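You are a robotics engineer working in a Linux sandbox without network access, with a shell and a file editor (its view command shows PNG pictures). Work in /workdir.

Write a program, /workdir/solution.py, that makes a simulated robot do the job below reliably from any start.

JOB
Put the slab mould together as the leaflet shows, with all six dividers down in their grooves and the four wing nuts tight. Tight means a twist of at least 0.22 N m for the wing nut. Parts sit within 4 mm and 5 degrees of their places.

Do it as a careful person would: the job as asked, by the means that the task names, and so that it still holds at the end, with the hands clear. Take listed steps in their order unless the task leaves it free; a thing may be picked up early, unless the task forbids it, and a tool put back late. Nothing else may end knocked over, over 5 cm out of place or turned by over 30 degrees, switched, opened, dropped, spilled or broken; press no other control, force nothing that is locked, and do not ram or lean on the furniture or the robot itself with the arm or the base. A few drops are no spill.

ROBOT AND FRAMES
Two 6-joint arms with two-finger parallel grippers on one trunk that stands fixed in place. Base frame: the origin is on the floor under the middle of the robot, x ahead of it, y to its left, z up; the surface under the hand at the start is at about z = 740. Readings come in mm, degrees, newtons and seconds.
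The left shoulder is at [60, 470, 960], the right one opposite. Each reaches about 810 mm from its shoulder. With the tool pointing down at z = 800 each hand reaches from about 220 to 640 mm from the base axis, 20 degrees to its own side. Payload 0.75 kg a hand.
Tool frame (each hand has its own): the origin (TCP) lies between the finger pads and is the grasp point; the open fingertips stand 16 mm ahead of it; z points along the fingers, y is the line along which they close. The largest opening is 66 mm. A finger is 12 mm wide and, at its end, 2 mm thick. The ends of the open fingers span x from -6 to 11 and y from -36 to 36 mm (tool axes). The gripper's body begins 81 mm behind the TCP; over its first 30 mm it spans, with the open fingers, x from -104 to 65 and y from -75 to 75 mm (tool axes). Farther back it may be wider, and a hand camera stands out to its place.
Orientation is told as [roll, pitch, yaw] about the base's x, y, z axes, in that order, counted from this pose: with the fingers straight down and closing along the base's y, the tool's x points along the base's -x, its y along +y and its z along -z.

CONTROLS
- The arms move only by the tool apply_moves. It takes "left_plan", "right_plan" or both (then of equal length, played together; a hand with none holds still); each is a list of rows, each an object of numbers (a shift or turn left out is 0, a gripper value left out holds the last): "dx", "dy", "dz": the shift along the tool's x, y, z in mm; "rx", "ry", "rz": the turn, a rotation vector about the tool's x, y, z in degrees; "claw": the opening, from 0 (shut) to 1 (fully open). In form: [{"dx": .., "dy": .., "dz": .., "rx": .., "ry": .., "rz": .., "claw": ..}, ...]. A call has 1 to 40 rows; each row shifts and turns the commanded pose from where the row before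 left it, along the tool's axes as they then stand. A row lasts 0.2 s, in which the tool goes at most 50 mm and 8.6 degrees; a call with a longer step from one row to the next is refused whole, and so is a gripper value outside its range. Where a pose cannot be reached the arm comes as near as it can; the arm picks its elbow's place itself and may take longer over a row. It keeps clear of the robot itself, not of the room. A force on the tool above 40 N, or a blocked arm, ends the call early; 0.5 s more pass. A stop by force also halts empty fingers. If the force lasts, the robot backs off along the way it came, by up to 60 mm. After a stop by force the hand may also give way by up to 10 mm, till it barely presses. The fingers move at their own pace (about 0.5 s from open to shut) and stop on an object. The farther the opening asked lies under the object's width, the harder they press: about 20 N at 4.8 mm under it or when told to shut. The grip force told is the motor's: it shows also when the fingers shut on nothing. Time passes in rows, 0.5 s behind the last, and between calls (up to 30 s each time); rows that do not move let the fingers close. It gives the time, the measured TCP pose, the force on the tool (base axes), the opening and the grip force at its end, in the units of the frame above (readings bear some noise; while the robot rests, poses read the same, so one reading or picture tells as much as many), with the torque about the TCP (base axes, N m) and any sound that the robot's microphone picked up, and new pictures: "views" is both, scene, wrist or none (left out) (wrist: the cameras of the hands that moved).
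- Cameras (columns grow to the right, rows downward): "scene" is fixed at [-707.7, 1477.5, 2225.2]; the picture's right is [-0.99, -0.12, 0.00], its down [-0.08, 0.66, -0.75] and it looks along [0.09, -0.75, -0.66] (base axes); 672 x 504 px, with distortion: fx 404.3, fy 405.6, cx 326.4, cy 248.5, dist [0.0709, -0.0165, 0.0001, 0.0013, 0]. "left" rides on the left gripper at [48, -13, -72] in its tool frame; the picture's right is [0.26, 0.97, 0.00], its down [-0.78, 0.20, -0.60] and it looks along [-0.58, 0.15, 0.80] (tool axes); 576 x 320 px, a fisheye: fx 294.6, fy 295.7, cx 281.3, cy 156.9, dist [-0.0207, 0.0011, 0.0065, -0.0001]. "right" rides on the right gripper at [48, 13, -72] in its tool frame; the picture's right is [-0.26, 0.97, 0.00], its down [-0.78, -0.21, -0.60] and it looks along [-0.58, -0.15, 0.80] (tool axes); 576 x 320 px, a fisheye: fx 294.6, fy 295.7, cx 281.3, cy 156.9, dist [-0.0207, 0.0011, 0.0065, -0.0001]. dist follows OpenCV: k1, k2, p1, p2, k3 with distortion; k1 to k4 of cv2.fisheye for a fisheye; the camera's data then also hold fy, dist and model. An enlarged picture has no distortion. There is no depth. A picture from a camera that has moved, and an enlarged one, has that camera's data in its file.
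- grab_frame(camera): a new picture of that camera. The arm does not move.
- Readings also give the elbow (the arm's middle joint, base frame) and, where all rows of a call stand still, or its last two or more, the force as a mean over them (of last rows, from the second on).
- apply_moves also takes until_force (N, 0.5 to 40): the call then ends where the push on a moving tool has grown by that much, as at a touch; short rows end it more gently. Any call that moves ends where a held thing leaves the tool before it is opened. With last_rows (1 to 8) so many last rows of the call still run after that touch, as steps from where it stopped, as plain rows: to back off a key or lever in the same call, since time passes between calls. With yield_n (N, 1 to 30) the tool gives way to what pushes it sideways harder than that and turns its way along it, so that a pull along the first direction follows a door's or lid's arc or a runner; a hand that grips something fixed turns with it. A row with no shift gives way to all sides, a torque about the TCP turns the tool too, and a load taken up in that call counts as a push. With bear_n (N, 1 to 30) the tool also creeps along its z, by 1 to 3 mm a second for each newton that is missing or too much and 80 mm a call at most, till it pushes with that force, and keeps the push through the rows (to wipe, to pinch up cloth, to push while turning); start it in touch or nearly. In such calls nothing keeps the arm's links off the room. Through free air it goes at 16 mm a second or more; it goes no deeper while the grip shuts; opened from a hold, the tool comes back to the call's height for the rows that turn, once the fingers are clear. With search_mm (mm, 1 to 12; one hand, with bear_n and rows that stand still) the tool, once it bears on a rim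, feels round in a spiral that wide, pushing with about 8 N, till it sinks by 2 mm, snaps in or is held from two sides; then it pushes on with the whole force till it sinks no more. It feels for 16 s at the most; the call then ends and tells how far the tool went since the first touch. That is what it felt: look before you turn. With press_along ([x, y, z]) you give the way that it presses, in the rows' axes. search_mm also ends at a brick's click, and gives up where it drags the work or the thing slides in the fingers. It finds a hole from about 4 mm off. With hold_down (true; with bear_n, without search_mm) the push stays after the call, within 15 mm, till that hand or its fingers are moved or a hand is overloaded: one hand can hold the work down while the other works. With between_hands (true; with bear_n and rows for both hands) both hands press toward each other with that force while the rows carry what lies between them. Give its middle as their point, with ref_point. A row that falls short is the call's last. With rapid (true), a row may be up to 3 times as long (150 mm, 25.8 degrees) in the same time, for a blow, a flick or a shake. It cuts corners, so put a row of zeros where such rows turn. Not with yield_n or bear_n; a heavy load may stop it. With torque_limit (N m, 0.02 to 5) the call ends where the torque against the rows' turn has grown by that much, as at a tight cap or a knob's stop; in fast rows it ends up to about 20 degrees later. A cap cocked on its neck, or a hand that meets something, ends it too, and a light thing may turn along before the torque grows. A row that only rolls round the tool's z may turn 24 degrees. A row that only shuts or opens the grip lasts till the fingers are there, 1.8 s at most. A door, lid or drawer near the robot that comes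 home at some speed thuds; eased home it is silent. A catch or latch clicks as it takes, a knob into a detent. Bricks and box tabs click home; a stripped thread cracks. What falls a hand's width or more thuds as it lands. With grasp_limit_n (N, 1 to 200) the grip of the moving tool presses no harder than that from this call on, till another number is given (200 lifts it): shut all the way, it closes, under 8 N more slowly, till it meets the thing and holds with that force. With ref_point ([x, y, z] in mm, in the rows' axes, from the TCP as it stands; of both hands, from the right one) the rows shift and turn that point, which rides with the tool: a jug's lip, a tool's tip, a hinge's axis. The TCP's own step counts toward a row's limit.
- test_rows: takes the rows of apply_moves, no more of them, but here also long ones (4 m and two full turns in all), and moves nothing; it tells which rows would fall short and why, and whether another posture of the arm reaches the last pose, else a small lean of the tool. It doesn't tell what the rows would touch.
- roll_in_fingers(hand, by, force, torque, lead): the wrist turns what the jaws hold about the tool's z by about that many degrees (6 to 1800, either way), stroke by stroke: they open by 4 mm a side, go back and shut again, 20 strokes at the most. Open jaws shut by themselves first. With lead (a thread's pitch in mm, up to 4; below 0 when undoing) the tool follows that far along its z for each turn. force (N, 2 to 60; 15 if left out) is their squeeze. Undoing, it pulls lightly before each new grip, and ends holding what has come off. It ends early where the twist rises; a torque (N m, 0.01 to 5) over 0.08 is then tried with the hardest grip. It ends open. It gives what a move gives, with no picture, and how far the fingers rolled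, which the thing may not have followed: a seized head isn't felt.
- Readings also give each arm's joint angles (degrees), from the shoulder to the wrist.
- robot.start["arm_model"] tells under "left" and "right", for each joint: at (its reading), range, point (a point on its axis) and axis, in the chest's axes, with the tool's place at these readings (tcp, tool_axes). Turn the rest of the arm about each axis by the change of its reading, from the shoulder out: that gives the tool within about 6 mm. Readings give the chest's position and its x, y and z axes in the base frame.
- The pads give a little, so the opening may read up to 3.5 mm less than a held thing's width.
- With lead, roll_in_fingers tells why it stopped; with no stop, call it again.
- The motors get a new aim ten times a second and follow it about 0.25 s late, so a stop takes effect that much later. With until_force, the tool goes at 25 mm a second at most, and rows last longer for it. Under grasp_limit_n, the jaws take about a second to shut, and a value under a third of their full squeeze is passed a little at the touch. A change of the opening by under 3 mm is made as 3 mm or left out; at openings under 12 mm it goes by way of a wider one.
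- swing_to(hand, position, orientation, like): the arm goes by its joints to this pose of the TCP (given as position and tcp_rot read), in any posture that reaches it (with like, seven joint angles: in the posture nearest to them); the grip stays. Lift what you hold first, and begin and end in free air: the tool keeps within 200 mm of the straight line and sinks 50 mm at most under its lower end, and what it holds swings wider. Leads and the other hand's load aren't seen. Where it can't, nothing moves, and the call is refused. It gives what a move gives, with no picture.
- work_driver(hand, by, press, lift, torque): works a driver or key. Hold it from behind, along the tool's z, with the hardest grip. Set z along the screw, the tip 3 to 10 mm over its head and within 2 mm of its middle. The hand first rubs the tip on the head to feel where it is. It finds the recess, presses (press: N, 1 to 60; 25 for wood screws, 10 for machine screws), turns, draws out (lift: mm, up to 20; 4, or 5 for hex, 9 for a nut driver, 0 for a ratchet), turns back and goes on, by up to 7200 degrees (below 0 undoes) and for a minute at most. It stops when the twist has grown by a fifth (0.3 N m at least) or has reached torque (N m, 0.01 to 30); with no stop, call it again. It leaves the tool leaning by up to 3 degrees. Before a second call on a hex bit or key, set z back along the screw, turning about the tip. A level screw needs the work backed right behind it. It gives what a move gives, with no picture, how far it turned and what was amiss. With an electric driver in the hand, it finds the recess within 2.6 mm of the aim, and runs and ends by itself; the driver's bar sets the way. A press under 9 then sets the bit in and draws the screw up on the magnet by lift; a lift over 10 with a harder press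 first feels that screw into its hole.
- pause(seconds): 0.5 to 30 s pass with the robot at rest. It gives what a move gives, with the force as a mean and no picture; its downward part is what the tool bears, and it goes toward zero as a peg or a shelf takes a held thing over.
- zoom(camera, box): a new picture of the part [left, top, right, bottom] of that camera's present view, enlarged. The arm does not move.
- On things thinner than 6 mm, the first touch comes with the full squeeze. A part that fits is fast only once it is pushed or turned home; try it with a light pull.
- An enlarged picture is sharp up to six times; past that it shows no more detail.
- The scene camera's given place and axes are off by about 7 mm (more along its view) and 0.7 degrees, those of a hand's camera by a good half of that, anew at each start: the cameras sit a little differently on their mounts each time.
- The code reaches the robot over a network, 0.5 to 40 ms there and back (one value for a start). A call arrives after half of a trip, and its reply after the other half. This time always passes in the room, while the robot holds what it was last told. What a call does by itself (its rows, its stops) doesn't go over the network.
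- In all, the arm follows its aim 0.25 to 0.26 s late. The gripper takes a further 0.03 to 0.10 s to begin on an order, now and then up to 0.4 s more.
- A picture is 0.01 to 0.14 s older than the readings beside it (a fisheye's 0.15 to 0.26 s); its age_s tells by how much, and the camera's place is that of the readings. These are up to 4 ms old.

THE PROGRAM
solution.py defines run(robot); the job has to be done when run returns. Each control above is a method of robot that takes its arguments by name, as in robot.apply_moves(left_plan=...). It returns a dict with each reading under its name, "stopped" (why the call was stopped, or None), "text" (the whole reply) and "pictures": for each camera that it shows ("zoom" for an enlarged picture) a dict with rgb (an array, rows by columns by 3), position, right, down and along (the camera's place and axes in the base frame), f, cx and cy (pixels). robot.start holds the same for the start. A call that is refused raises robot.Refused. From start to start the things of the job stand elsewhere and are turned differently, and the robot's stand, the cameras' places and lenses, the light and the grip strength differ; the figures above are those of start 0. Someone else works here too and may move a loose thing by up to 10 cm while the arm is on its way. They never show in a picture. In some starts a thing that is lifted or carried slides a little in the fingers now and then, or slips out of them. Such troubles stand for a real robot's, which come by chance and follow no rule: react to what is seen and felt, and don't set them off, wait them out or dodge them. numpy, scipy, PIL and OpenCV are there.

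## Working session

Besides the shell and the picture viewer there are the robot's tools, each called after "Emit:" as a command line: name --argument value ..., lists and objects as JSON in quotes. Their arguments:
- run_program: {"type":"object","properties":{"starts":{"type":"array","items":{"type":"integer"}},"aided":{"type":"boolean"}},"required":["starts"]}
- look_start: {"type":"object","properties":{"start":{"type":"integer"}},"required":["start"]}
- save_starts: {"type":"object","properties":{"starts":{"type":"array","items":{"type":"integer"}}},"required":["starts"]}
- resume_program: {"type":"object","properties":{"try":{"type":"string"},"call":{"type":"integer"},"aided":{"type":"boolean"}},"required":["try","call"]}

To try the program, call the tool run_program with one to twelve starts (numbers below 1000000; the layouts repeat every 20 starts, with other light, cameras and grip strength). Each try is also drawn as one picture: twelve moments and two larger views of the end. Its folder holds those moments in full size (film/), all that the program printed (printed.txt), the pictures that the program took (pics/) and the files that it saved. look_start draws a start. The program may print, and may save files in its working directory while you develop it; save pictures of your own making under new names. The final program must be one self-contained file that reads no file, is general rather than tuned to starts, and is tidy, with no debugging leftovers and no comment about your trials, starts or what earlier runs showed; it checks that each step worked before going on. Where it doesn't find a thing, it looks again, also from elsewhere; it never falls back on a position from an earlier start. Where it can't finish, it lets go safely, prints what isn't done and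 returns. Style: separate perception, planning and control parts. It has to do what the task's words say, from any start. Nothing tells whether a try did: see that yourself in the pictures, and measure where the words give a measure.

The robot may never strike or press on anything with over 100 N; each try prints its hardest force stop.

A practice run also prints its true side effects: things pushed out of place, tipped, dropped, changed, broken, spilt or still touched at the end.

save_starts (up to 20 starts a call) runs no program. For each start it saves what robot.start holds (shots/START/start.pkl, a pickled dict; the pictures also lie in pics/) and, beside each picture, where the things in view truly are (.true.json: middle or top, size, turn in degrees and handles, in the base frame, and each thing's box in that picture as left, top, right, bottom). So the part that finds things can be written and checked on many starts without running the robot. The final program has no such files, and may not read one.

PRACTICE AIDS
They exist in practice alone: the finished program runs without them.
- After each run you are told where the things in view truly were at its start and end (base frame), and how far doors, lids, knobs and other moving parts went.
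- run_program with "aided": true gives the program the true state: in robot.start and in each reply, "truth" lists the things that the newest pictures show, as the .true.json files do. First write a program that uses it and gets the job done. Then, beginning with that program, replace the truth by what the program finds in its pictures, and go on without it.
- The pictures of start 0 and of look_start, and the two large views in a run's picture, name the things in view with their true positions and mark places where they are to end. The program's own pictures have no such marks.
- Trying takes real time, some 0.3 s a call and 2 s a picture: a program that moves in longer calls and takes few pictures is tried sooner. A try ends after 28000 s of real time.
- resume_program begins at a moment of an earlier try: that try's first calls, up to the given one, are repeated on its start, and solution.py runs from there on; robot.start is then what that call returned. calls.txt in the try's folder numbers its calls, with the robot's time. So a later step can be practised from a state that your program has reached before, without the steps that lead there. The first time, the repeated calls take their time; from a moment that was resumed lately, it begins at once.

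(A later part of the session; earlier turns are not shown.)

Emit:
run_program --starts '[0]' --aided true

```text
start 0: the program ran to its end; ended at 15 s after 12 calls; force stops 0; side effects: none; picture: runs/003_start0/film.png
truly, at the start (base frame, mm): slab mould base middle [455.0, 31.0, 780.0], turned -86.0 degrees; mould side middle [412.0, 411.0, 775.0], turned 3.0 degrees; mould end middle [471.0, 318.0, 775.0], turned 3.0 degrees; long divider middle [379.0, -191.0, 775.0], turned 5.0 degrees; mould side middle [414.0, 361.0, 775.0], turned 3.0 degrees; mould end middle [474.0, 274.0, 775.0], turned 3.0 degrees; long divider middle [382.0, -230.0, 775.0], turned 5.0 degrees; short divider middle [385.0, -270.0, 775.0], turned 5.0 degrees; short divider middle [389.0, -310.0, 775.0], turned 5.0 degrees; short divider middle [392.0, -350.0, 775.0], turned 5.0 degrees; short divider middle [396.0, -390.0, 775.0], turned 5.0 degrees; wing nut middle [348.0, 314.0, 762.0], turned 3.0 degrees; wing nut middle [351.0, 267.0, 762.0], turned 3.0 degrees; wing nut middle [292.0, 311.0, 762.0], turned 3.0 degrees; wing nut middle [273.0, 242.0, 758.0], turned -9.0 degrees; divider holder middle [387.0, -290.0, 752.0], turned -85.0 degrees
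truly, at the end (base frame, mm): slab mould base middle [455.0, 31.0, 780.0], turned -86.0 degrees; mould side middle [412.0, 411.0, 775.0], turned 3.0 degrees; mould end middle [471.0, 318.0, 775.0], turned 3.0 degrees; long divider middle [379.0, -191.0, 775.0], turned 5.0 degrees; mould side middle [414.0, 361.0, 775.0], turned 3.0 degrees; mould end middle [474.0, 274.0, 775.0], turned 3.0 degrees; long divider middle [382.0, -230.0, 775.0], turned 5.0 degrees; short divider middle [385.0, -270.0, 775.0], turned 5.0 degrees; short divider middle [389.0, -310.0, 775.0], turned 5.0 degrees; short divider middle [392.0, -350.0, 775.0], turned 5.0 degrees; short divider middle [396.0, -390.0, 775.0], turned 5.0 degrees; wing nut middle [348.0, 314.0, 762.0], turned 3.0 degrees; wing nut middle [351.0, 267.0, 762.0], turned 3.0 degrees; wing nut middle [292.0, 311.0, 762.0], turned 3.0 degrees; wing nut middle [273.0, 242.0, 758.0], turned -9.0 degrees; wall holder middle [415.0, 341.0, 752.0], turned -87.0 degrees
]}, {'name': 'wing nut', 'centre': [273.0, 242.0, 758.0], 'size': [40.0, 17.0, 24.0], 'yaw': -9.0, 'tilt': 90, 'foot_top_z': [750.0, 767.0]}, {'name': 'divider holder', 'centre': [387.0, -290.0, 752.0], 'size': [236.0, 245.0, 24.0], 'yaw': -85.0, 'tilt': 0, 'foot_top_z': [740.0, 764.0]}]
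left cmd [ 430.   40. 1000.] [0. 0. 0.] got [ 406.8   40.9 1008.3] [0.2, 0.2, 0.0] F [-1.1, 0.9, 0.7] gap 66.0 stop None t 1.5
time_s: 1.5
left_position: [406.8, 40.9, 1008.3]
left_tcp_rot: [0.2, 0.2, 0.0]
left_ft_force: [-1.1, 0.9, 0.7]
left_wrist_torque: [0.06, 0.02, 0.04]
left_finger_gap: 66.0
left_grasp_force: 0.1
left_joint angles: [51.0, 52.9, 0.0, 14.6, 0.1, 112.8, 51.1]
left_elbow: [232.9, 256.1, 1092.9]
left hand out of reach, approached as far as the arm can: row 4 (row 4: the arm is stretched; short by 25.0 mm and 0.0 degrees)
right_position: [358.5, -215.2, 1064.9]
right_tcp_rot: [-0.9, 0.9, 0.3]
right_ft_force: [-1.9, -1.1, -0.7]
right_wrist_torque: [0.06, -0.02, 0.02]
right_finger_gap: 66.0
right_grasp_force: 0.1
right_joint angles: [40.5, 7.3, 0.0, 79.9, -0.1, 94.1, 40.2]
right_elbow: [133.9, -407.0, 1250.2]
left joints allow a turn about the tool's z of: [220.0, -120.0]
chest position: [-0.1, -0.0, 960.1]
chest axes: [[1.0, 0.0, 0.0], [0.0, 1.0, 0.0], [0.0, 0.0, 1.0]]
1.52 times; it has an f, cx and cy of its own
{'position': array([ 358.7,   27.3, 1081.1]), 'right': array([-0.2562,  0.9666,  0.0037]), 'down': array([0.7779, 0.2039, 0.5942]), 'along': array([ 0.5737,  0.1552, -0.8043]), 'f': 448.1, 'cx': 290.9, 'cy': 179.8, 'age_s': 0.232} (576, 576, 3)
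left cmd [480.  40. 960.] [  0. -25.   0.] got [457.7  43.3 955.7] [0.7, -23.8, -0.5] F [7.9, -8.0, 0.8] gap 66.0 stop None t 3.0
left cmd [ 420.   40. 1000.] [ 0. 30.  0.] got [427.8  42.1 981.7] [0.5, -0.8, -0.2] F [-2.8, 1.7, 0.4] gap 66.0 stop None t 4.5
left cmd [ 400.  330. 1000.] [ 0. 30.  0.] got [414.8 330.8 969.6] [-0.4, -0.7, 0.2] F [5.1, -2.9, -0.3] gap 66.0 stop None t 6.8
left cmd [300. 300. 900.] [ 0. 20.  0.] got [381.1 299.5 840.8] [-0.8, -11.5, 0.1] F [1.1, 0.0, 2.1] gap 66.0 stop None t 8.2
left cmd [400. 250. 900.] [ 0.  0. 60.] got [461.1 254.4 887.7] [-27.4, -14.5, 63.6] F [-3.7, 3.4, -0.3] gap 66.0 stop None t 10.6
right cmd [ 380. -290. 1000.] [ 0. 30.  0.] got [ 378.6 -289.3  999.8] [-0.2, 29.5, -0.2] F [-7.0, -2.4, -2.0] gap 66.0 stop None t 12.1
right cmd [ 380. -160.  900.] [  0.   0. -60.] got [ 381.3 -160.4  904.1] [0.3, 0.3, -59.8] F [-1.5, -1.2, 1.0] gap 66.0 stop None t 14.7
```

```bash
cd /workdir/runs/003_start0; ls -R . | head -60; cat calls.txt; head -c 1500 printed.txt
```

```text
.:
calls.txt
film
film.png
log.pkl
pics
printed.txt
solution.py

./film:
00_0s.png
01_0s.png
02_7s.png
03_7s.png
04_7s.png
05_7s.png
06_12s.png
07_12s.png
08_12s.png
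09_12s.png
10_15s.png
11_15s.png

./pics:
000_left.json
000_left.png
000_right.json
000_right.png
000_scene.json
000_scene.png
001_left.json
001_left.png
002_zoom.json
002_zoom.png
003_left.json
003_left.png
004_zoom.json
004_zoom.png
005_left.json
005_left.png
006_left.json
006_left.png
008_left.json
008_left.png
009_zoom.json
009_zoom.png
010_left.json
010_left.png
011_right.json
011_right.png
013_right.json
013_right.png
014_zoom.json
014_zoom.png
1 1.5 s apply_moves
2 1.5 s zoom
3 3.0 s apply_moves
4 3.0 s zoom
5 4.5 s apply_moves
6 6.8 s apply_moves
7 8.2 s apply_moves
8 8.2 s zoom
9 10.6 s apply_moves
10 12.1 s apply_moves
11 14.7 s apply_moves
12 14.7 s zoom
dict_keys(['stopped', 'text', 'time_s', 'left_position', 'left_tcp_rot', 'left_ft_force', 'left_wrist_torque', 'left_finger_gap', 'left_grasp_force', 'left_joint angles', 'left_elbow', 'right_position', 'right_tcp_rot', 'right_ft_force', 'right_wrist_torque', 'right_finger_gap', 'right_grasp_force', 'right_joint angles', 'right_elbow', 'chest position', 'chest axes', 'truth', 'pictures', 'arm_model'])
[{'name': 'slab mould base', 'centre': [455.0, 31.0, 780.0], 'size': [320.0, 226.0, 80.0], 'yaw': -86.0, 'tilt': 0, 'foot_top_z': [740.0, 820.0]}, {'name': 'mould side', 'centre': [412.0, 411.0, 775.0], 'size': [304.0, 20.0, 50.0], 'yaw': 3.0, 'tilt': 0, 'foot_top_z': [750.0, 800.0]}, {'name': 'mould end', 'centre': [471.0, 318.0, 775.0], 'size': [179.0, 12.0, 50.0], 'yaw': 3.0, 'tilt': 0, 'foot_top_z': [750.0, 800.0]}, {'name': 'long divider', 'centre': [379.0, -191.0, 775.0], 'size': [235.0, 4.0, 50.0], 'yaw': 5.0, 'tilt': 0, 'foot_top_z': [750.0, 800.0]}, {'name': 'mould side', 'centre': [414.0, 361.0, 775.0], 'size': [304.0, 20.0, 50.0], 'yaw': 3.0, 'tilt': 0, 'foot_top_z': [750.0, 800.0]}, {'name': 'mould end',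 'centre': [474.0, 274.0, 775.0], 'size': [179.0, 12.0, 50.0], 'yaw': 3.0, 'tilt': 0, 'foot_top_z': [750.0, 800.0]}, {'name': 'long divider', 'centre': [382.0, -230.0, 775.0], 'size': [235.0, 4.0, 50.0], 'yaw': 5.0, 'tilt': 0, 'foot_top_z': [750.0, 800.0]}, {'name': 'short divider', 'centre': [385.0, -270.0, 775.0], 'size': [179.0, 4.0, 50.0], 'yaw': 5.0, 'tilt': 0, '
```

View /workdir/runs/003_start0/film.png

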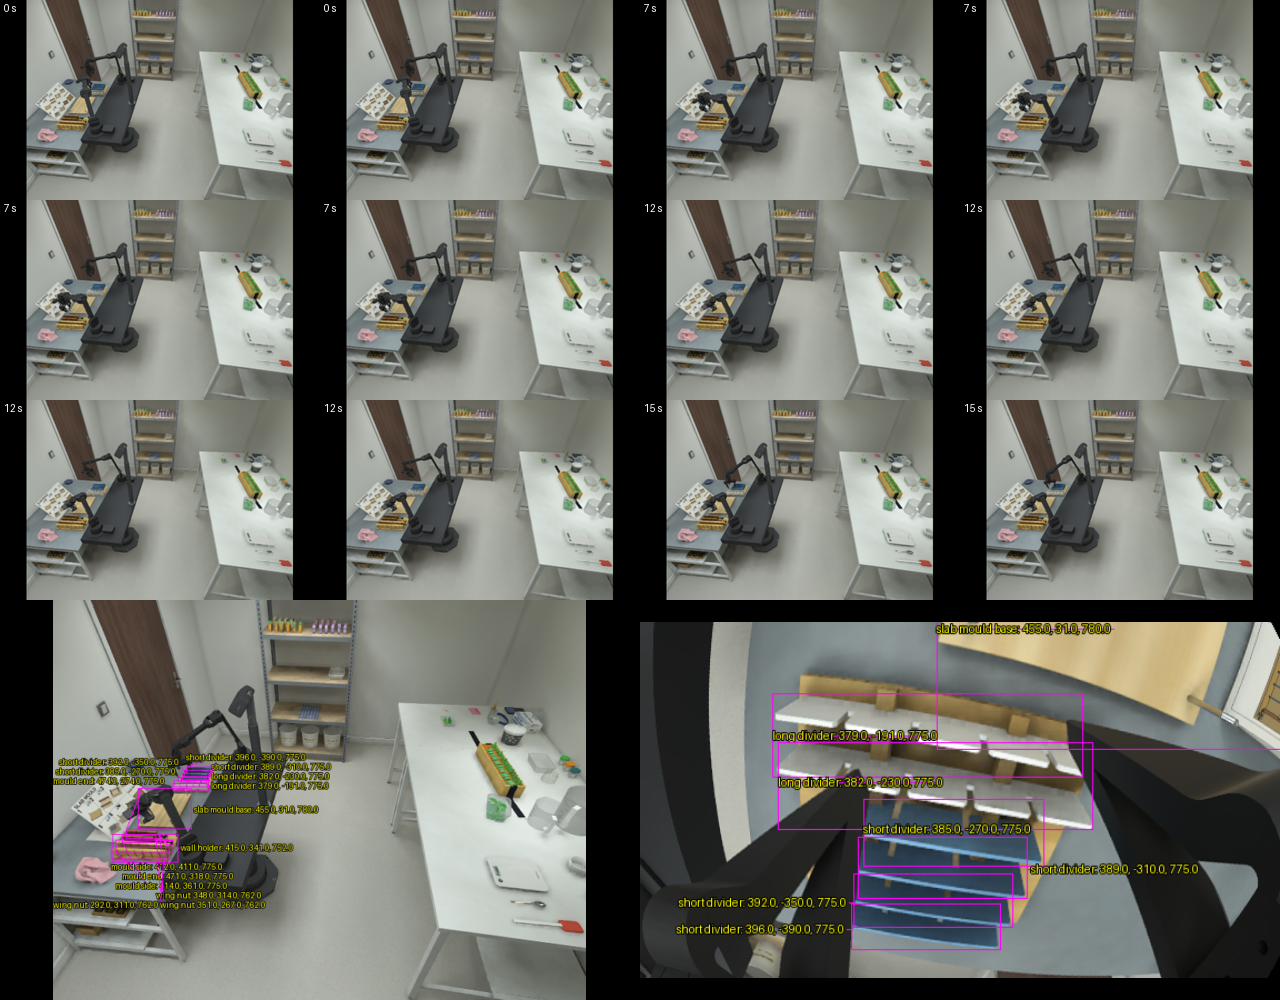

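View /workdir/runs/003_start0/pics/002_zoom.png

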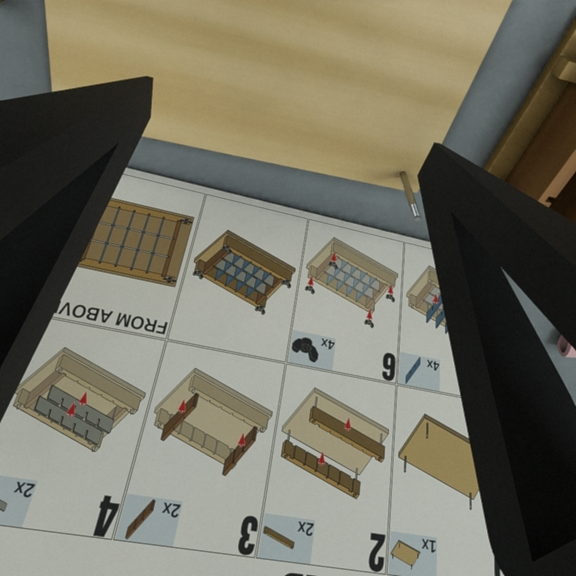

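View /workdir/runs/003_start0/pics/004_zoom.png

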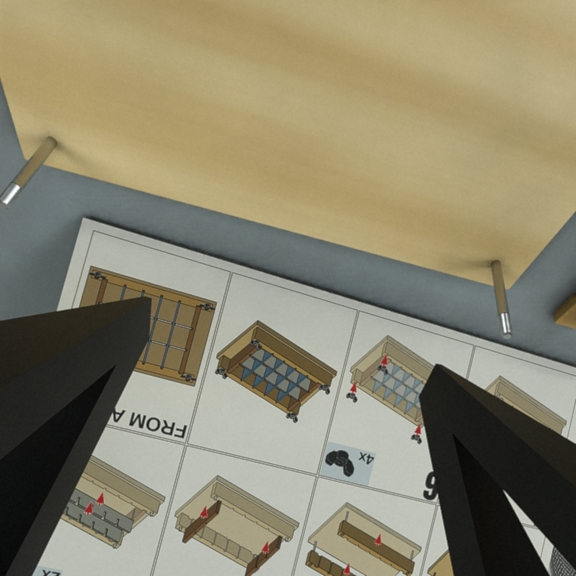

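```bash
cd /workdir; cat > dev/mont.py <<'EOF'
import sys,cv2,numpy as np,os
def mont(files,out,cols=2,scale=1.0):
    ims=[]
    for f in files:
        im=cv2.imread(f) if isinstance(f,str) else f
        if scale!=1: im=cv2.resize(im,None,fx=scale,fy=scale,interpolation=cv2.INTER_CUBIC if scale>1 else cv2.INTER_AREA)
        if isinstance(f,str): cv2.putText(im,os.path.basename(f),(3,14),0,0.45,(0,255,255),1)
        ims.append(im)
    h=max(i.shape[0] for i in ims); w=max(i.shape[1] for i in ims)
    rows=(len(ims)+cols-1)//cols
    M=np.zeros((rows*h,cols*w,3),np.uint8)
    for k,im in enumerate(ims): M[k//cols*h:k//cols*h+im.shape[0],k%cols*w:k%cols*w+im.shape[1]]=im
    cv2.imwrite(out,M)
if __name__=='__main__':
    mont(sys.argv[4:],sys.argv[1],int(sys.argv[2]),float(sys.argv[3]))
EOF
cd runs/003_start0/pics; python3 /workdir/dev/mont.py /tmp/m.png 2 1 001_left.png 003_left.png 005_left.png 006_left.png 008_left.png 010_left.png 011_right.png 013_right.png
```

```text
(no output)
```

View /tmp/m.png

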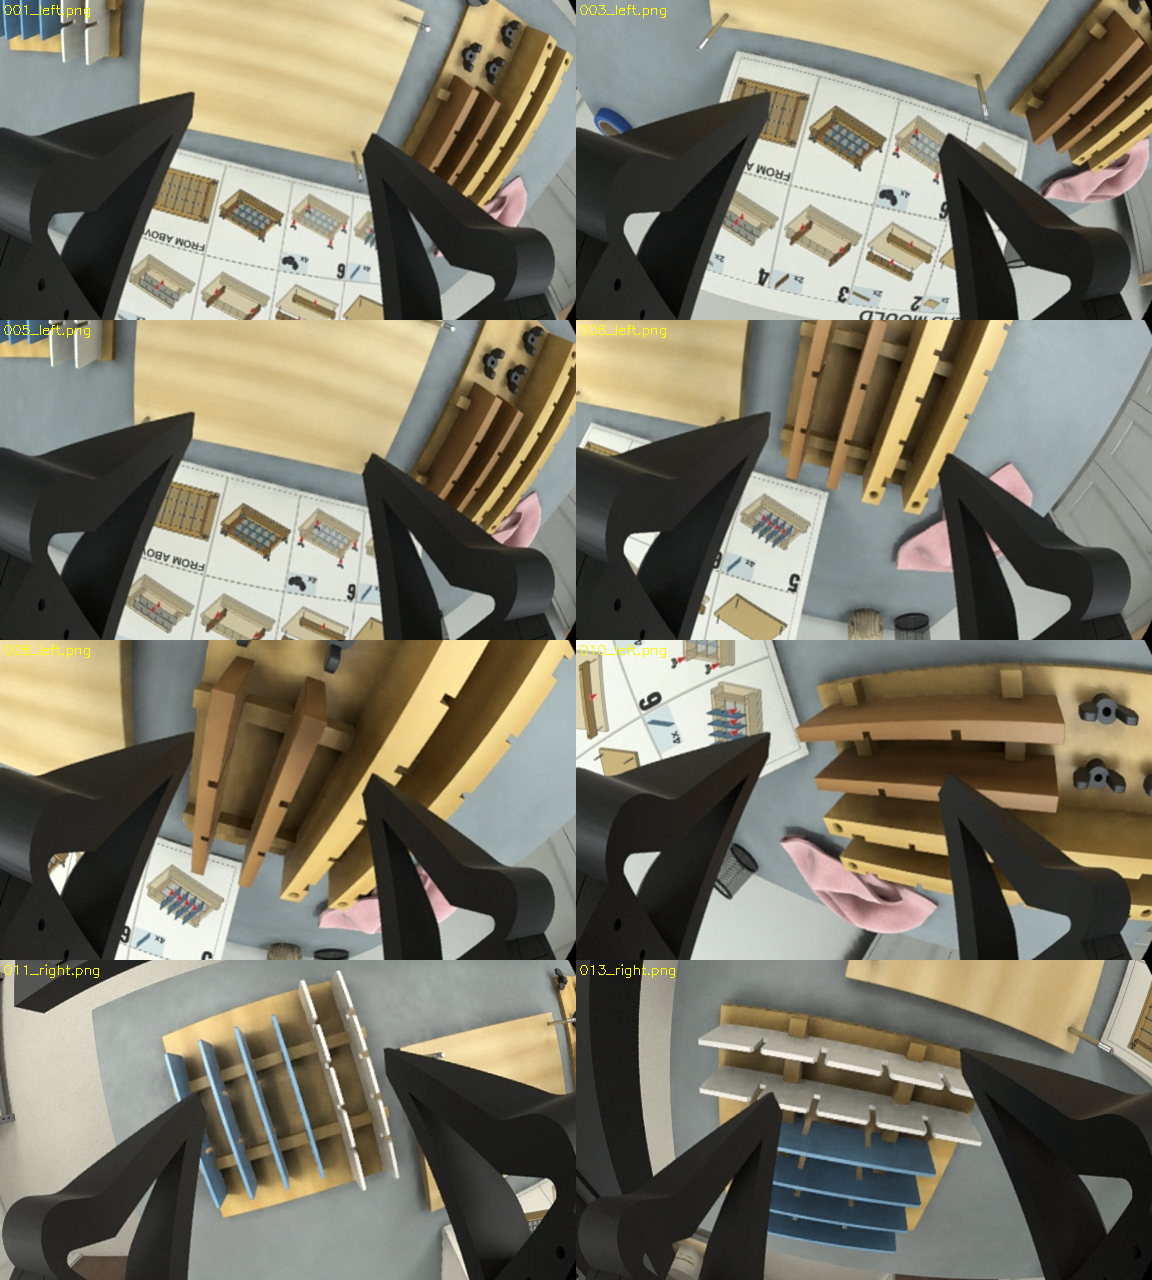

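View /workdir/runs/003_start0/pics/014_zoom.png

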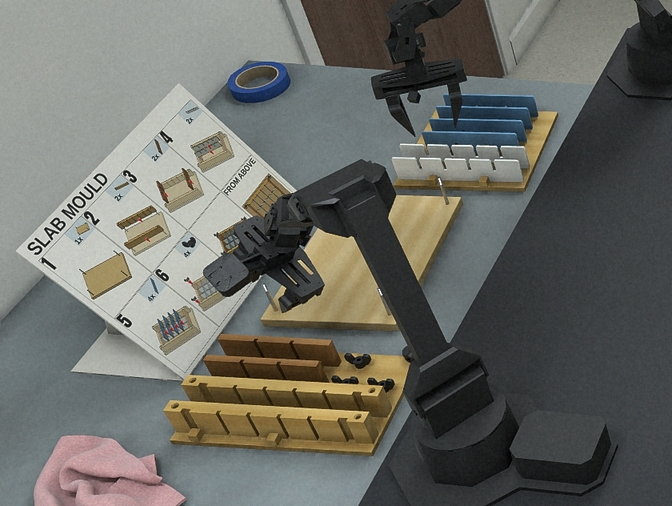

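```bash
cd /workdir; cat > dev/top.py <<'EOF'
import sys,pickle,numpy as np,cv2,json
sys.path.insert(0,'/workdir/dev')
from mont import mont
def proj(p,P):
    d=P-p['position']; x=d@p['right']; y=d@p['down']; z=d@p['along']
    z=np.where(z>1,z,np.nan)
    a,b=x/z,y/z
    k=p.get('dist'); fy=p.get('fy',p['f'])
    if p.get('model')=='fisheye':
        r=np.hypot(a,b)+1e-12; t=np.arctan(r); td=t*(1+k[0]*t**2+k[1]*t**4+k[2]*t**6+k[3]*t**8); a,b=a*td/r,b*td/r
    elif k is not None:
        r2=a*a+b*b; s=1+k[0]*r2+k[1]*r2**2+k[4]*r2**3
        a,b=a*s+2*k[2]*a*b+k[3]*(r2+2*a*a), b*s+k[2]*(r2+2*b*b)+2*k[3]*a*b
    return p['f']*a+p['cx'], fy*b+p['cy']
if __name__=='__main__':
  ims=[]
  for s in map(int,sys.argv[1:]):
    st=pickle.load(open(f'/workdir/shots/{s}/start.pkl','rb'))
    res=2.5
    xs=np.arange(950,50,-res); ys=np.arange(800,-700,-res)
    X,Y=np.meshgrid(xs,ys,indexing='ij')
    P=np.stack([X,Y,np.full_like(X,742)],-1)
    p=st['pictures']['scene']
    u,v=proj(p,P)
    im=cv2.remap(p['rgb'][...,::-1],u.astype('f4'),v.astype('f4'),cv2.INTER_CUBIC)
    px=lambda x,y:(int((800-y)/res),int((950-x)/res))
    for sy in (470,-470): cv2.circle(im,px(60,sy),int(595/res),(0,0,255),1)
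    for x in (200,300,400): cv2.line(im,px(x,800),px(x,740),(0,255,0),1); cv2.line(im,px(x,-700),px(x,-640),(0,255,0),1)
    cv2.putText(im,str(s),(5,20),0,.7,(0,255,255),2)
    ims.append(im)
  mont(ims,'/tmp/m.png',2)
EOF
python3 dev/top.py 0 1 4 5 11 18 19 13
```

```text
(no output)
```

View /tmp/m.png

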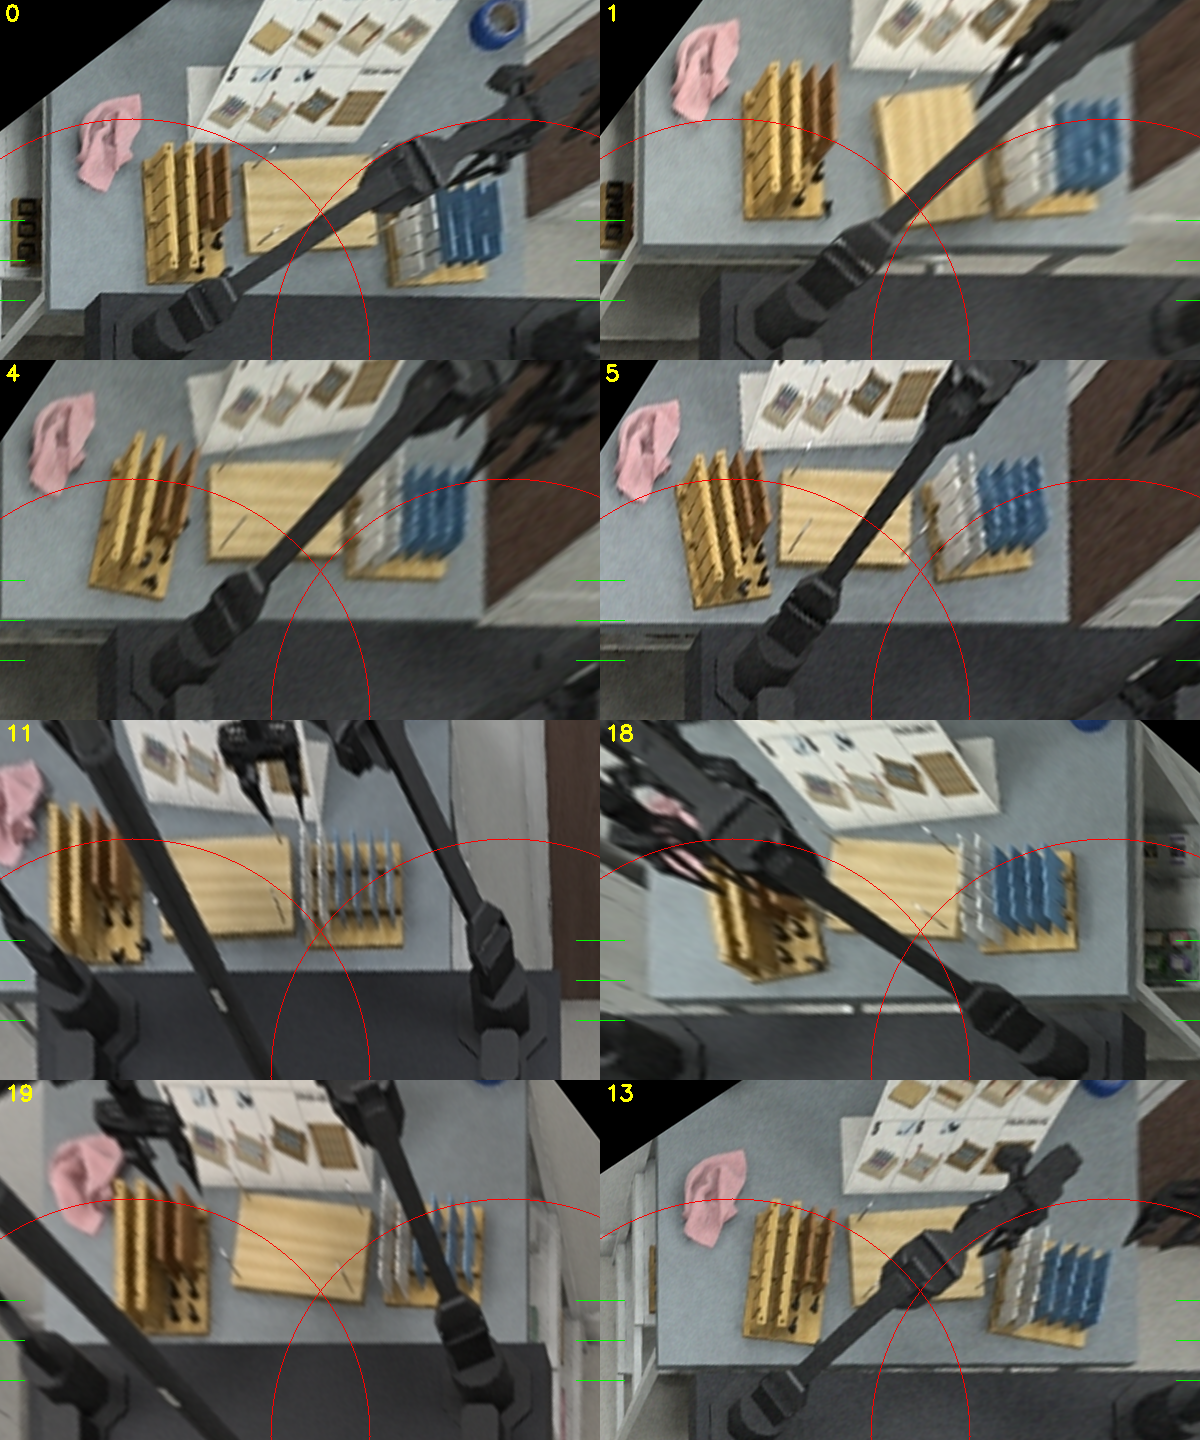

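Emit:
save_starts --starts '[20,21,38,32]'

```text
shots/20: start.pkl, pics/000_scene.true.json, pics/000_right.true.json, pics/000_left.true.json
shots/21: start.pkl, pics/000_scene.true.json, pics/000_right.true.json, pics/000_left.true.json
shots/38: start.pkl, pics/000_scene.true.json, pics/000_right.true.json, pics/000_left.true.json
shots/32: start.pkl, pics/000_scene.true.json, pics/000_right.true.json, pics/000_left.true.json
```

```bash
cd /workdir; python3 -c "
import json,pickle
for s in [0,20,1,21,18,38,12,32]:
    th={}
    for c in ['scene','left','right']:
        for t in json.load(open(f'shots/{s}/pics/000_{c}.true.json'))['things']:
            th[(t['name'],tuple(t['centre']))]=t
    st=pickle.load(open(f'shots/{s}/start.pkl','rb'))
    print('== start',s, st['left_position'], st['right_position'], st['pictures']['scene']['position'], [(c,st['pictures'][c]['f'],st['pictures'][c]['cx']) for c in st['pictures']])
    for k in sorted(th):
        t=th[k]
        if 'nut' in t['name'] or 'base' in t['name']: print('   ',t['name'],t['centre'],t['yaw'],t['tilt'])
"
python3 - <<'EOF'
import sys,pickle
sys.path.insert(0,'/workdir/dev')
from mont import mont
mont([f'/workdir/shots/{s}/pics/000_{c}.png' for s in (4,8,12,18,21,5) for c in ('right','left')],'/tmp/m.png',2)
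EOF
```

```text
== start 0 [284.6, 49.5, 1037.6] [358.6, -214.4, 1064.7] [-707.7 1477.5 2225.2] [('scene', 404.3, 326.4), ('right', 294.6, 281.3), ('left', 294.6, 281.3)]
    slab mould base [455.0, 31.0, 780.0] -86.0 0
    wing nut [273.0, 242.0, 758.0] -9.0 90
    wing nut [292.0, 311.0, 762.0] 3.0 0
    wing nut [348.0, 314.0, 762.0] 3.0 0
    wing nut [351.0, 267.0, 762.0] 3.0 0
== start 20 [345.7, 69.1, 966.8] [393.0, -295.3, 1058.9] [-641.2 1645.3 1990.3] [('scene', 402.4, 326.4), ('right', 294.6, 281.3), ('left', 294.6, 281.3)]
    slab mould base [455.0, 31.0, 780.0] -86.0 0
    wing nut [273.0, 242.0, 758.0] -9.0 90
    wing nut [292.0, 311.0, 762.0] 3.0 0
    wing nut [349.0, 314.0, 762.0] 3.0 0
    wing nut [351.0, 267.0, 762.0] 3.0 0
== start 1 [383.1, 165.5, 968.8] [400.4, -227.5, 1012.8] [-764.2 1359.2 1777.5] [('scene', 323.3, 326.4), ('right', 294.6, 281.3), ('left', 294.6, 281.3)]
    slab mould base [544.0, 28.0, 780.0] 9.0 0
    wing nut [422.0, 277.0, 750.0] -118.0 80
    wing nut [433.0, 356.0, 762.0] 1.0 0
    wing nut [490.0, 358.0, 762.0] 1.0 0
    wing nut [491.0, 311.0, 762.0] 1.0 0
== start 21 [325.0, 138.9, 1017.4] [308.1, -172.7, 1051.7] [  97.9 1300.3 1777.9] [('scene', 327.1, 326.4), ('right', 294.6, 281.3), ('left', 294.6, 281.3)]
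    slab mould base [544.0, 28.0, 780.0] 9.0 0
    wing nut [422.0, 277.0, 750.0] -118.0 80
    wing nut [433.0, 356.0, 762.0] 1.0 0
    wing nut [490.0, 358.0, 762.0] 1.0 0
    wing nut [491.0, 311.0, 762.0] 1.0 0
== start 18 [340.5, 91.3, 967.3] [296.9, -192.6, 1091.1] [ -856.4 -1759.2  2098.1] [('scene', 406.6, 326.4), ('right', 294.6, 281.3), ('left', 294.6, 281.3)]
    slab mould base [552.0, 31.0, 780.0] -94.0 0
    wing nut [365.0, 228.0, 758.0] -125.0 90
    wing nut [376.0, 292.0, 762.0] 10.0 0
    wing nut [440.0, 256.0, 762.0] 10.0 0
== start 38 [340.0, 92.9, 967.4] [305.2, -179.1, 1071.7] [-198.1  852.  2315.1] [('scene', 345.8, 326.4), ('right', 294.6, 281.3), ('left', 294.6, 281.3)]
    slab mould base [552.0, 31.0, 780.0] -94.0 0
    wing nut [365.0, 228.0, 758.0] -125.0 90
    wing nut [376.0, 292.0, 762.0] 10.0 0
    wing nut [432.0, 303.0, 762.0] 10.0 0
    wing nut [440.0, 256.0, 762.0] 10.0 0
== start 12 [302.9, 183.1, 1089.7] [337.5, -99.7, 1006.1] [-999.8 1603.8 2103. ] [('scene', 407.8, 326.4), ('right', 294.6, 281.3), ('left', 294.6, 281.3)]
    slab mould base [489.0, 130.0, 780.0] -85.0 0
    wing nut [312.0, 326.0, 749.0] 149.0 83
    wing nut [337.0, 397.0, 758.0] 176.0 90
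    wing nut [392.0, 401.0, 762.0] -4.0 0
    wing nut [463.0, 524.0, 751.0] -3.0 76
== start 32 [403.0, 179.5, 967.5] [321.6, -145.6, 1021.9] [-1336.6  1415.4  2155.3] [('scene', 417.6, 326.4), ('right', 294.6, 281.3), ('left', 294.6, 281.3)]
    slab mould base [489.0, 130.0, 780.0] -85.0 0
    wing nut [312.0, 326.0, 749.0] 149.0 83
    wing nut [337.0, 397.0, 758.0] 176.0 90
    wing nut [392.0, 401.0, 762.0] -4.0 0
    wing nut [463.0, 524.0, 751.0] -3.0 76
```

View /tmp/m.png

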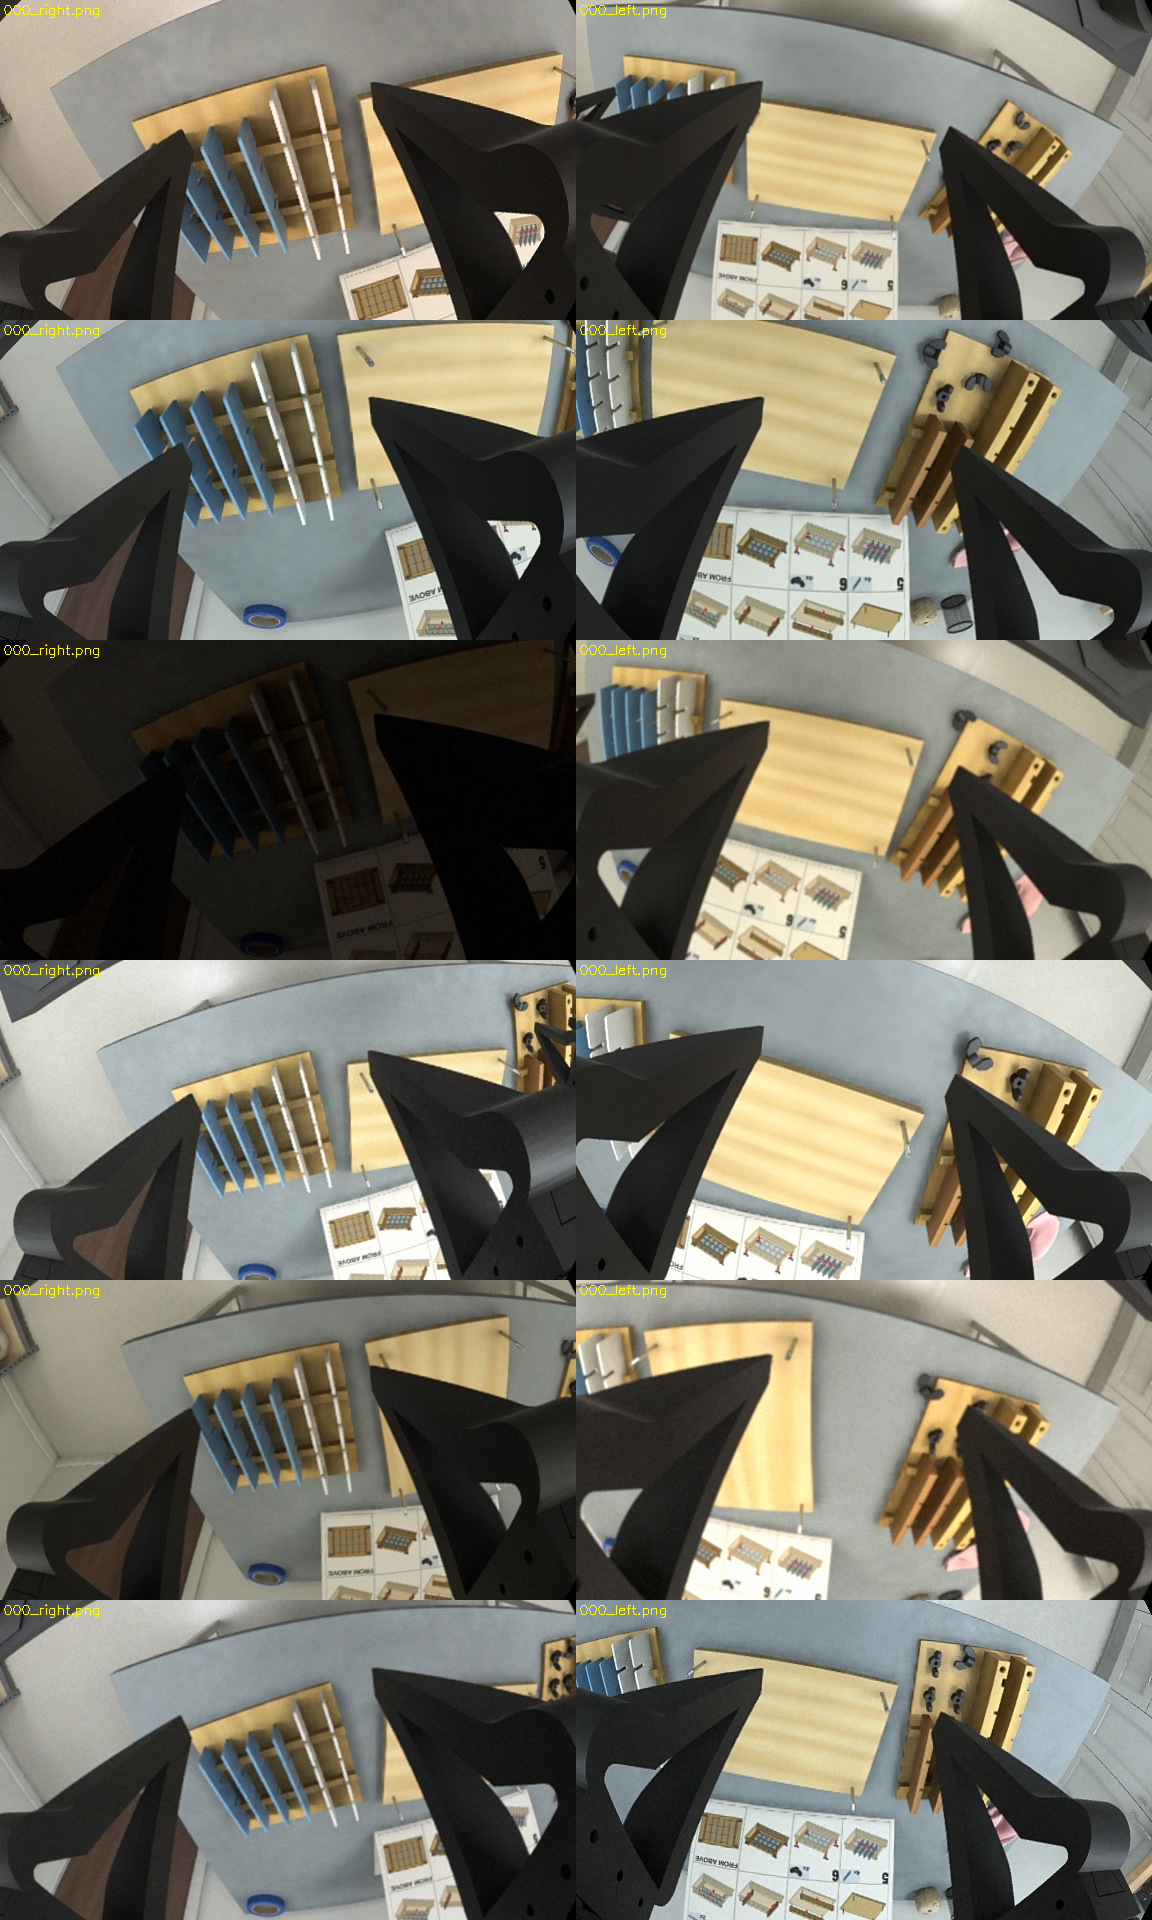

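```bash
cd /workdir && cat > dev/base0.py <<'EOF'
import numpy as np, cv2, pickle, json, time
from scipy.spatial.transform import Rotation as Rot
np.set_printoptions(suppress=True,precision=2,linewidth=170)
R0=np.diag([-1.,1,-1])
def rpy2R(r): return Rot.from_euler('xyz',r,degrees=True).as_matrix()@R0
def R2rpy(R): return Rot.from_matrix(R@R0).as_euler('xyz',degrees=True)
def Rz(a): return Rot.from_euler('z',a,degrees=True).as_matrix()
def Ry(a): return Rot.from_euler('y',a,degrees=True).as_matrix()
def Rx(a): return Rot.from_euler('x',a,degrees=True).as_matrix()
SH={'left':np.array([60,470,960.]),'right':np.array([60,-470,960.])}
def proj(p,P):
    P=np.asarray(P,float)
    d=P-p['position']; x=d@p['right']; y=d@p['down']; z=d@p['along']
    a,b=x/z,y/z
    k=p.get('dist'); fy=p.get('fy',p['f'])
    if p.get('model')=='fisheye':
        r=np.hypot(a,b)+1e-12; t=np.arctan(r); td=t*(1+k[0]*t**2+k[1]*t**4+k[2]*t**6+k[3]*t**8); a,b=a*td/r,b*td/r
    return np.stack([p['f']*a+p['cx'], fy*b+p['cy']],-1)
class Bot:
    def __init__(s,robot):
        s.r=robot; s.last=robot.start; s.log=[]
    def pose(s,h): return np.array(s.last[h+'_position'],float), rpy2R(s.last[h+'_tcp_rot'])
    def rows(s,h,p,R,step=40,ang=7,n=None):
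        p0,Ra=s.pose(h)
        rv=Rot.from_matrix(Ra.T@R).as_rotvec(degrees=True)
        if n is None: n=int(max(1,np.ceil(np.linalg.norm(p-p0)/step),np.ceil(np.linalg.norm(rv)/ang)))
        out=[];Rc=Ra
        for i in range(n):
            d=Rc.T@(p-p0)/n
            out.append(dict(dx=float(d[0]),dy=float(d[1]),dz=float(d[2]),rx=float(rv[0]/n),ry=float(rv[1]/n),rz=float(rv[2]/n)))
            Rc=Rc@Rot.from_rotvec(rv/n,degrees=True).as_matrix()
        return out
    def say(s,h,tag=''):
        l=s.last
        ex=[x for x in l['text'].split('\n') if not x.startswith(('left_','right_','time_s','chest')) and 'joints allow' not in x]
        print(f"{tag} {h} t={l['time_s']} p={l[h+'_position']} r={l[h+'_tcp_rot']} F={l[h+'_ft_force']} T={l[h+'_wrist_torque']} gap={l[h+'_finger_gap']} g={l[h+'_grasp_force']} stop={l['stopped']} {ex if ex else ''}")
    def call(s,h,rows,tag='',**kw):
        s.last=s.r.apply_moves(**{h+'_plan':rows},**kw); s.say(h,tag); s.rec(tag,s.last); return s.last
    def move(s,h,p,R,claw=None,step=40,ang=7,extra=0,n=None,**kw):
        p=np.array(p,float)
        rows=s.rows(h,p,R,step,ang,n)+[dict(dx=0.) for _ in range(extra)]
        if claw is not None: rows[0]['claw']=claw
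        print('  want',p.round(1),R2rpy(R).round(1),'reach',np.linalg.norm(p-200*R[:,2]-SH[h]).round(0))
        return s.call(h,rows,**kw)
    def rec(s,tag,rep):
        s.log.append((tag,{k:v for k,v in s.last.items() if k!='pictures'},rep))
    def grab(s,h,tag=''):
        r=s.r.grab_frame(camera=h); s.rec(tag,r); s.pic=r['pictures'][h]; return s.pic
    def zoom(s,h,uv,half,tag=''):
        u,v=uv
        r=s.r.zoom(camera=h,box=[float(max(u-half,0)),float(max(v-half,0)),float(min(u+half,575)),float(min(v+half,319))]); s.rec(tag,r); return r['pictures']['zoom']
    def save(s): pickle.dump(s.log,open('log.pkl','wb'))
CAM={'left':(np.array([48,-13,-72.]),np.array([-0.58,0.15,0.80])),'right':(np.array([48,13,-72.]),np.array([-0.58,-0.15,0.80]))}
def view_pose(h,target,dist,R,ray=(-0.25,0,0.97)):
    ray=np.array(ray)/np.linalg.norm(ray)
    return np.array(target,float)-R@(CAM[h][0]+dist*ray)
EOF
cat dev/base0.py > solution.py; cat >> solution.py <<'EOF'
def run(robot):
    b=Bot(robot)
    def look(h,target,dist,R,halves,others=()):
        b.move(h,view_pose(h,target,dist,R),R)
        pic=b.grab(h)
        for hf in halves: b.zoom(h,proj(pic,target),hf)
        for t,hf in others: b.zoom(h,proj(pic,t),hf)
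    # small steps
    b.move('left',[350,250,950],rpy2R([0,0,0]))
    for i in range(3): b.call('left',[dict(dx=0)],'zero')
    for i in range(8): b.call('left',[dict(dy=1)],'dy1')
    for i in range(8): b.call('left',[dict(dy=-1)],'dy-1')
    for i in range(8): b.call('left',[dict(dz=1)],'dz1')
    for i in range(8): b.call('left',[dict(dz=-1)],'dz-1')
    for i in range(8): b.call('left',[dict(dx=1)],'dx1')
    for i in range(6): b.call('left',[dict(rz=0.3)],'rz')
    for i in range(6): b.call('left',[dict(ry=0.3)],'ry')
    look('left',[320,285,760],170,rpy2R([0,15,0]),[110],[([351,267,762],35),([273,242,758],35)])
    look('left',[280,380,800],170,rpy2R([0,15,0]),[110,50])
    look('left',[420,300,800],170,rpy2R([0,15,0]),[110,50])
    look('left',[351,267,762],170,Rz(60)@rpy2R([0,-25,0]),[110,35])
    look('left',[352,165,790],190,Rz(-60)@rpy2R([0,-35,0]),[110,40])
    look('right',[379,-191,780],220,Rz(-90)@rpy2R([0,-20,0]),[150,50])
    look('right',[396,-390,775],220,Rz(70)@rpy2R([0,-30,0]),[150,50])
    b.save()
EOF
```

```text
(no output)
```

Emit:
run_program --starts '[0]'

```text
start 0: the program crashed; ended at 44 s after 61 calls; force stops 0; side effects: none; picture: runs/005_start0/film.png
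truly, at the start (base frame, mm): slab mould base middle [455.0, 31.0, 780.0], turned -86.0 degrees; mould side middle [412.0, 411.0, 775.0], turned 3.0 degrees; mould end middle [471.0, 318.0, 775.0], turned 3.0 degrees; long divider middle [379.0, -191.0, 775.0], turned 5.0 degrees; mould side middle [414.0, 361.0, 775.0], turned 3.0 degrees; mould end middle [474.0, 274.0, 775.0], turned 3.0 degrees; long divider middle [382.0, -230.0, 775.0], turned 5.0 degrees; short divider middle [385.0, -270.0, 775.0], turned 5.0 degrees; short divider middle [389.0, -310.0, 775.0], turned 5.0 degrees; short divider middle [392.0, -350.0, 775.0], turned 5.0 degrees; short divider middle [396.0, -390.0, 775.0], turned 5.0 degrees; wing nut middle [348.0, 314.0, 762.0], turned 3.0 degrees; wing nut middle [351.0, 267.0, 762.0], turned 3.0 degrees; wing nut middle [292.0, 311.0, 762.0], turned 3.0 degrees; wing nut middle [273.0, 242.0, 758.0], turned -9.0 degrees; divider holder middle [387.0, -290.0, 752.0], turned -85.0 degrees
truly, at the end (base frame, mm): slab mould base middle [455.0, 31.0, 780.0], turned -86.0 degrees; mould side middle [412.0, 411.0, 775.0], turned 3.0 degrees; mould end middle [471.0, 318.0, 775.0], turned 3.0 degrees; long divider middle [379.0, -191.0, 775.0], turned 5.0 degrees; mould side middle [414.0, 361.0, 775.0], turned 3.0 degrees; mould end middle [474.0, 274.0, 775.0], turned 3.0 degrees; long divider middle [382.0, -230.0, 775.0], turned 5.0 degrees; short divider middle [385.0, -270.0, 775.0], turned 5.0 degrees; short divider middle [389.0, -310.0, 775.0], turned 5.0 degrees; short divider middle [392.0, -350.0, 775.0], turned 5.0 degrees; short divider middle [396.0, -390.0, 775.0], turned 5.0 degrees; wing nut middle [348.0, 314.0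, 762.0], turned 3.0 degrees; wing nut middle [351.0, 267.0, 762.0], turned 3.0 degrees; wing nut middle [292.0, 311.0, 762.0], turned 3.0 degrees; wing nut middle [273.0, 242.0, 758.0], turned -9.0 degrees; wall holder middle [415.0, 341.0, 752.0], turned -87.0 degrees
49.4, 948.0] r=[-0.5, 0.5, -0.7] F=[3.2, -2.7, -0.8] T=[-0.02, -0.02, 0.02] gap=66.0 g=0.0 stop=None 
rz left t=36.4 p=[342.9, 249.6, 948.0] r=[-0.4, 0.5, -0.7] F=[3.4, -3.2, -0.2] T=[-0.06, -0.03, 0.03] gap=66.0 g=0.0 stop=None 
rz left t=37.1 p=[342.8, 249.6, 948.0] r=[-0.4, 0.5, -1.2] F=[4.3, -2.9, -0.4] T=[-0.02, -0.06, 0.03] gap=66.0 g=0.0 stop=None 
rz left t=37.9 p=[342.7, 249.7, 948.0] r=[-0.4, 0.5, -1.2] F=[2.8, -2.1, -0.6] T=[-0.04, -0.04, 0.06] gap=66.0 g=0.1 stop=None 
ry left t=38.6 p=[342.7, 249.7, 948.0] r=[-0.4, 0.6, -1.2] F=[4.0, -2.4, -1.0] T=[-0.05, -0.05, 0.07] gap=66.0 g=0.2 stop=None 
ry left t=39.4 p=[341.0, 249.9, 947.8] r=[-0.4, 1.0, -1.4] F=[1.6, -0.5, -1.9] T=[0.0, -0.05, 0.05] gap=66.0 g=0.0 stop=None 
ry left t=40.1 p=[340.8, 250.0, 947.9] r=[-0.3, 1.1, -1.5] F=[-0.9, -0.1, 0.2] T=[0.0, -0.03, 0.05] gap=66.0 g=0.1 stop=None 
ry left t=40.8 p=[338.9, 250.4, 948.2] r=[-0.3, 1.6, -1.8] F=[-1.7, 1.9, -1.3] T=[-0.02, -0.07, 0.05] gap=66.0 g=0.2 stop=None 
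ry left t=41.6 p=[337.3, 250.3, 948.8] r=[-0.2, 2.1, -1.7] F=[-3.3, 1.5, -2.6] T=[0.02, -0.09, 0.03] gap=66.0 g=0.1 stop=None 
ry left t=42.3 p=[337.5, 250.3, 948.9] r=[-0.2, 2.1, -1.8] F=[-3.3, 1.9, -1.4] T=[0.02, -0.02, 0.03] gap=66.0 g=0.1 stop=None 
  want [349.4 298.  848. ] [ 0. 15.  0.] reach 391.0
 left t=43.4 p=[354.5, 294.3, 853.8] r=[-0.8, 14.0, -0.2] F=[0.6, -0.3, 2.1] T=[0.04, 0.02, 0.04] gap=66.0 g=0.2 stop=None 
Traceback (most recent call last):
  File "solution.py", line 74, in run
    look('left',[320,285,760],170,rpy2R([0,15,0]),[110],[([351,267,762],35),([273,242,758],35)])
    ~~~~^^^^^^^^^^^^^^^^^^^^^^^^^^^^^^^^^^^^^^^^^^^^^^^^^^^^^^^^^^^^^^^^^^^^^^^^^^^^^^^^^^^^^^^^
  File "solution.py", line 63, in look
    for t,hf in others: b.zoom(h,proj(pic,t),hf)
                        ~~~~~~^^^^^^^^^^^^^^^^^^
  File "solution.py", line 51, in zoom
    r=s.r.zoom(camera=h,box=[float(max(u-half,0)),float(max(v-half,0)),float(min(u+half,575)),float(min(v+half,319))]); s.rec(tag,r); return r['pictures']['zoom']
Refused: -18.513680450549174 is not a number from 0 to 320
```

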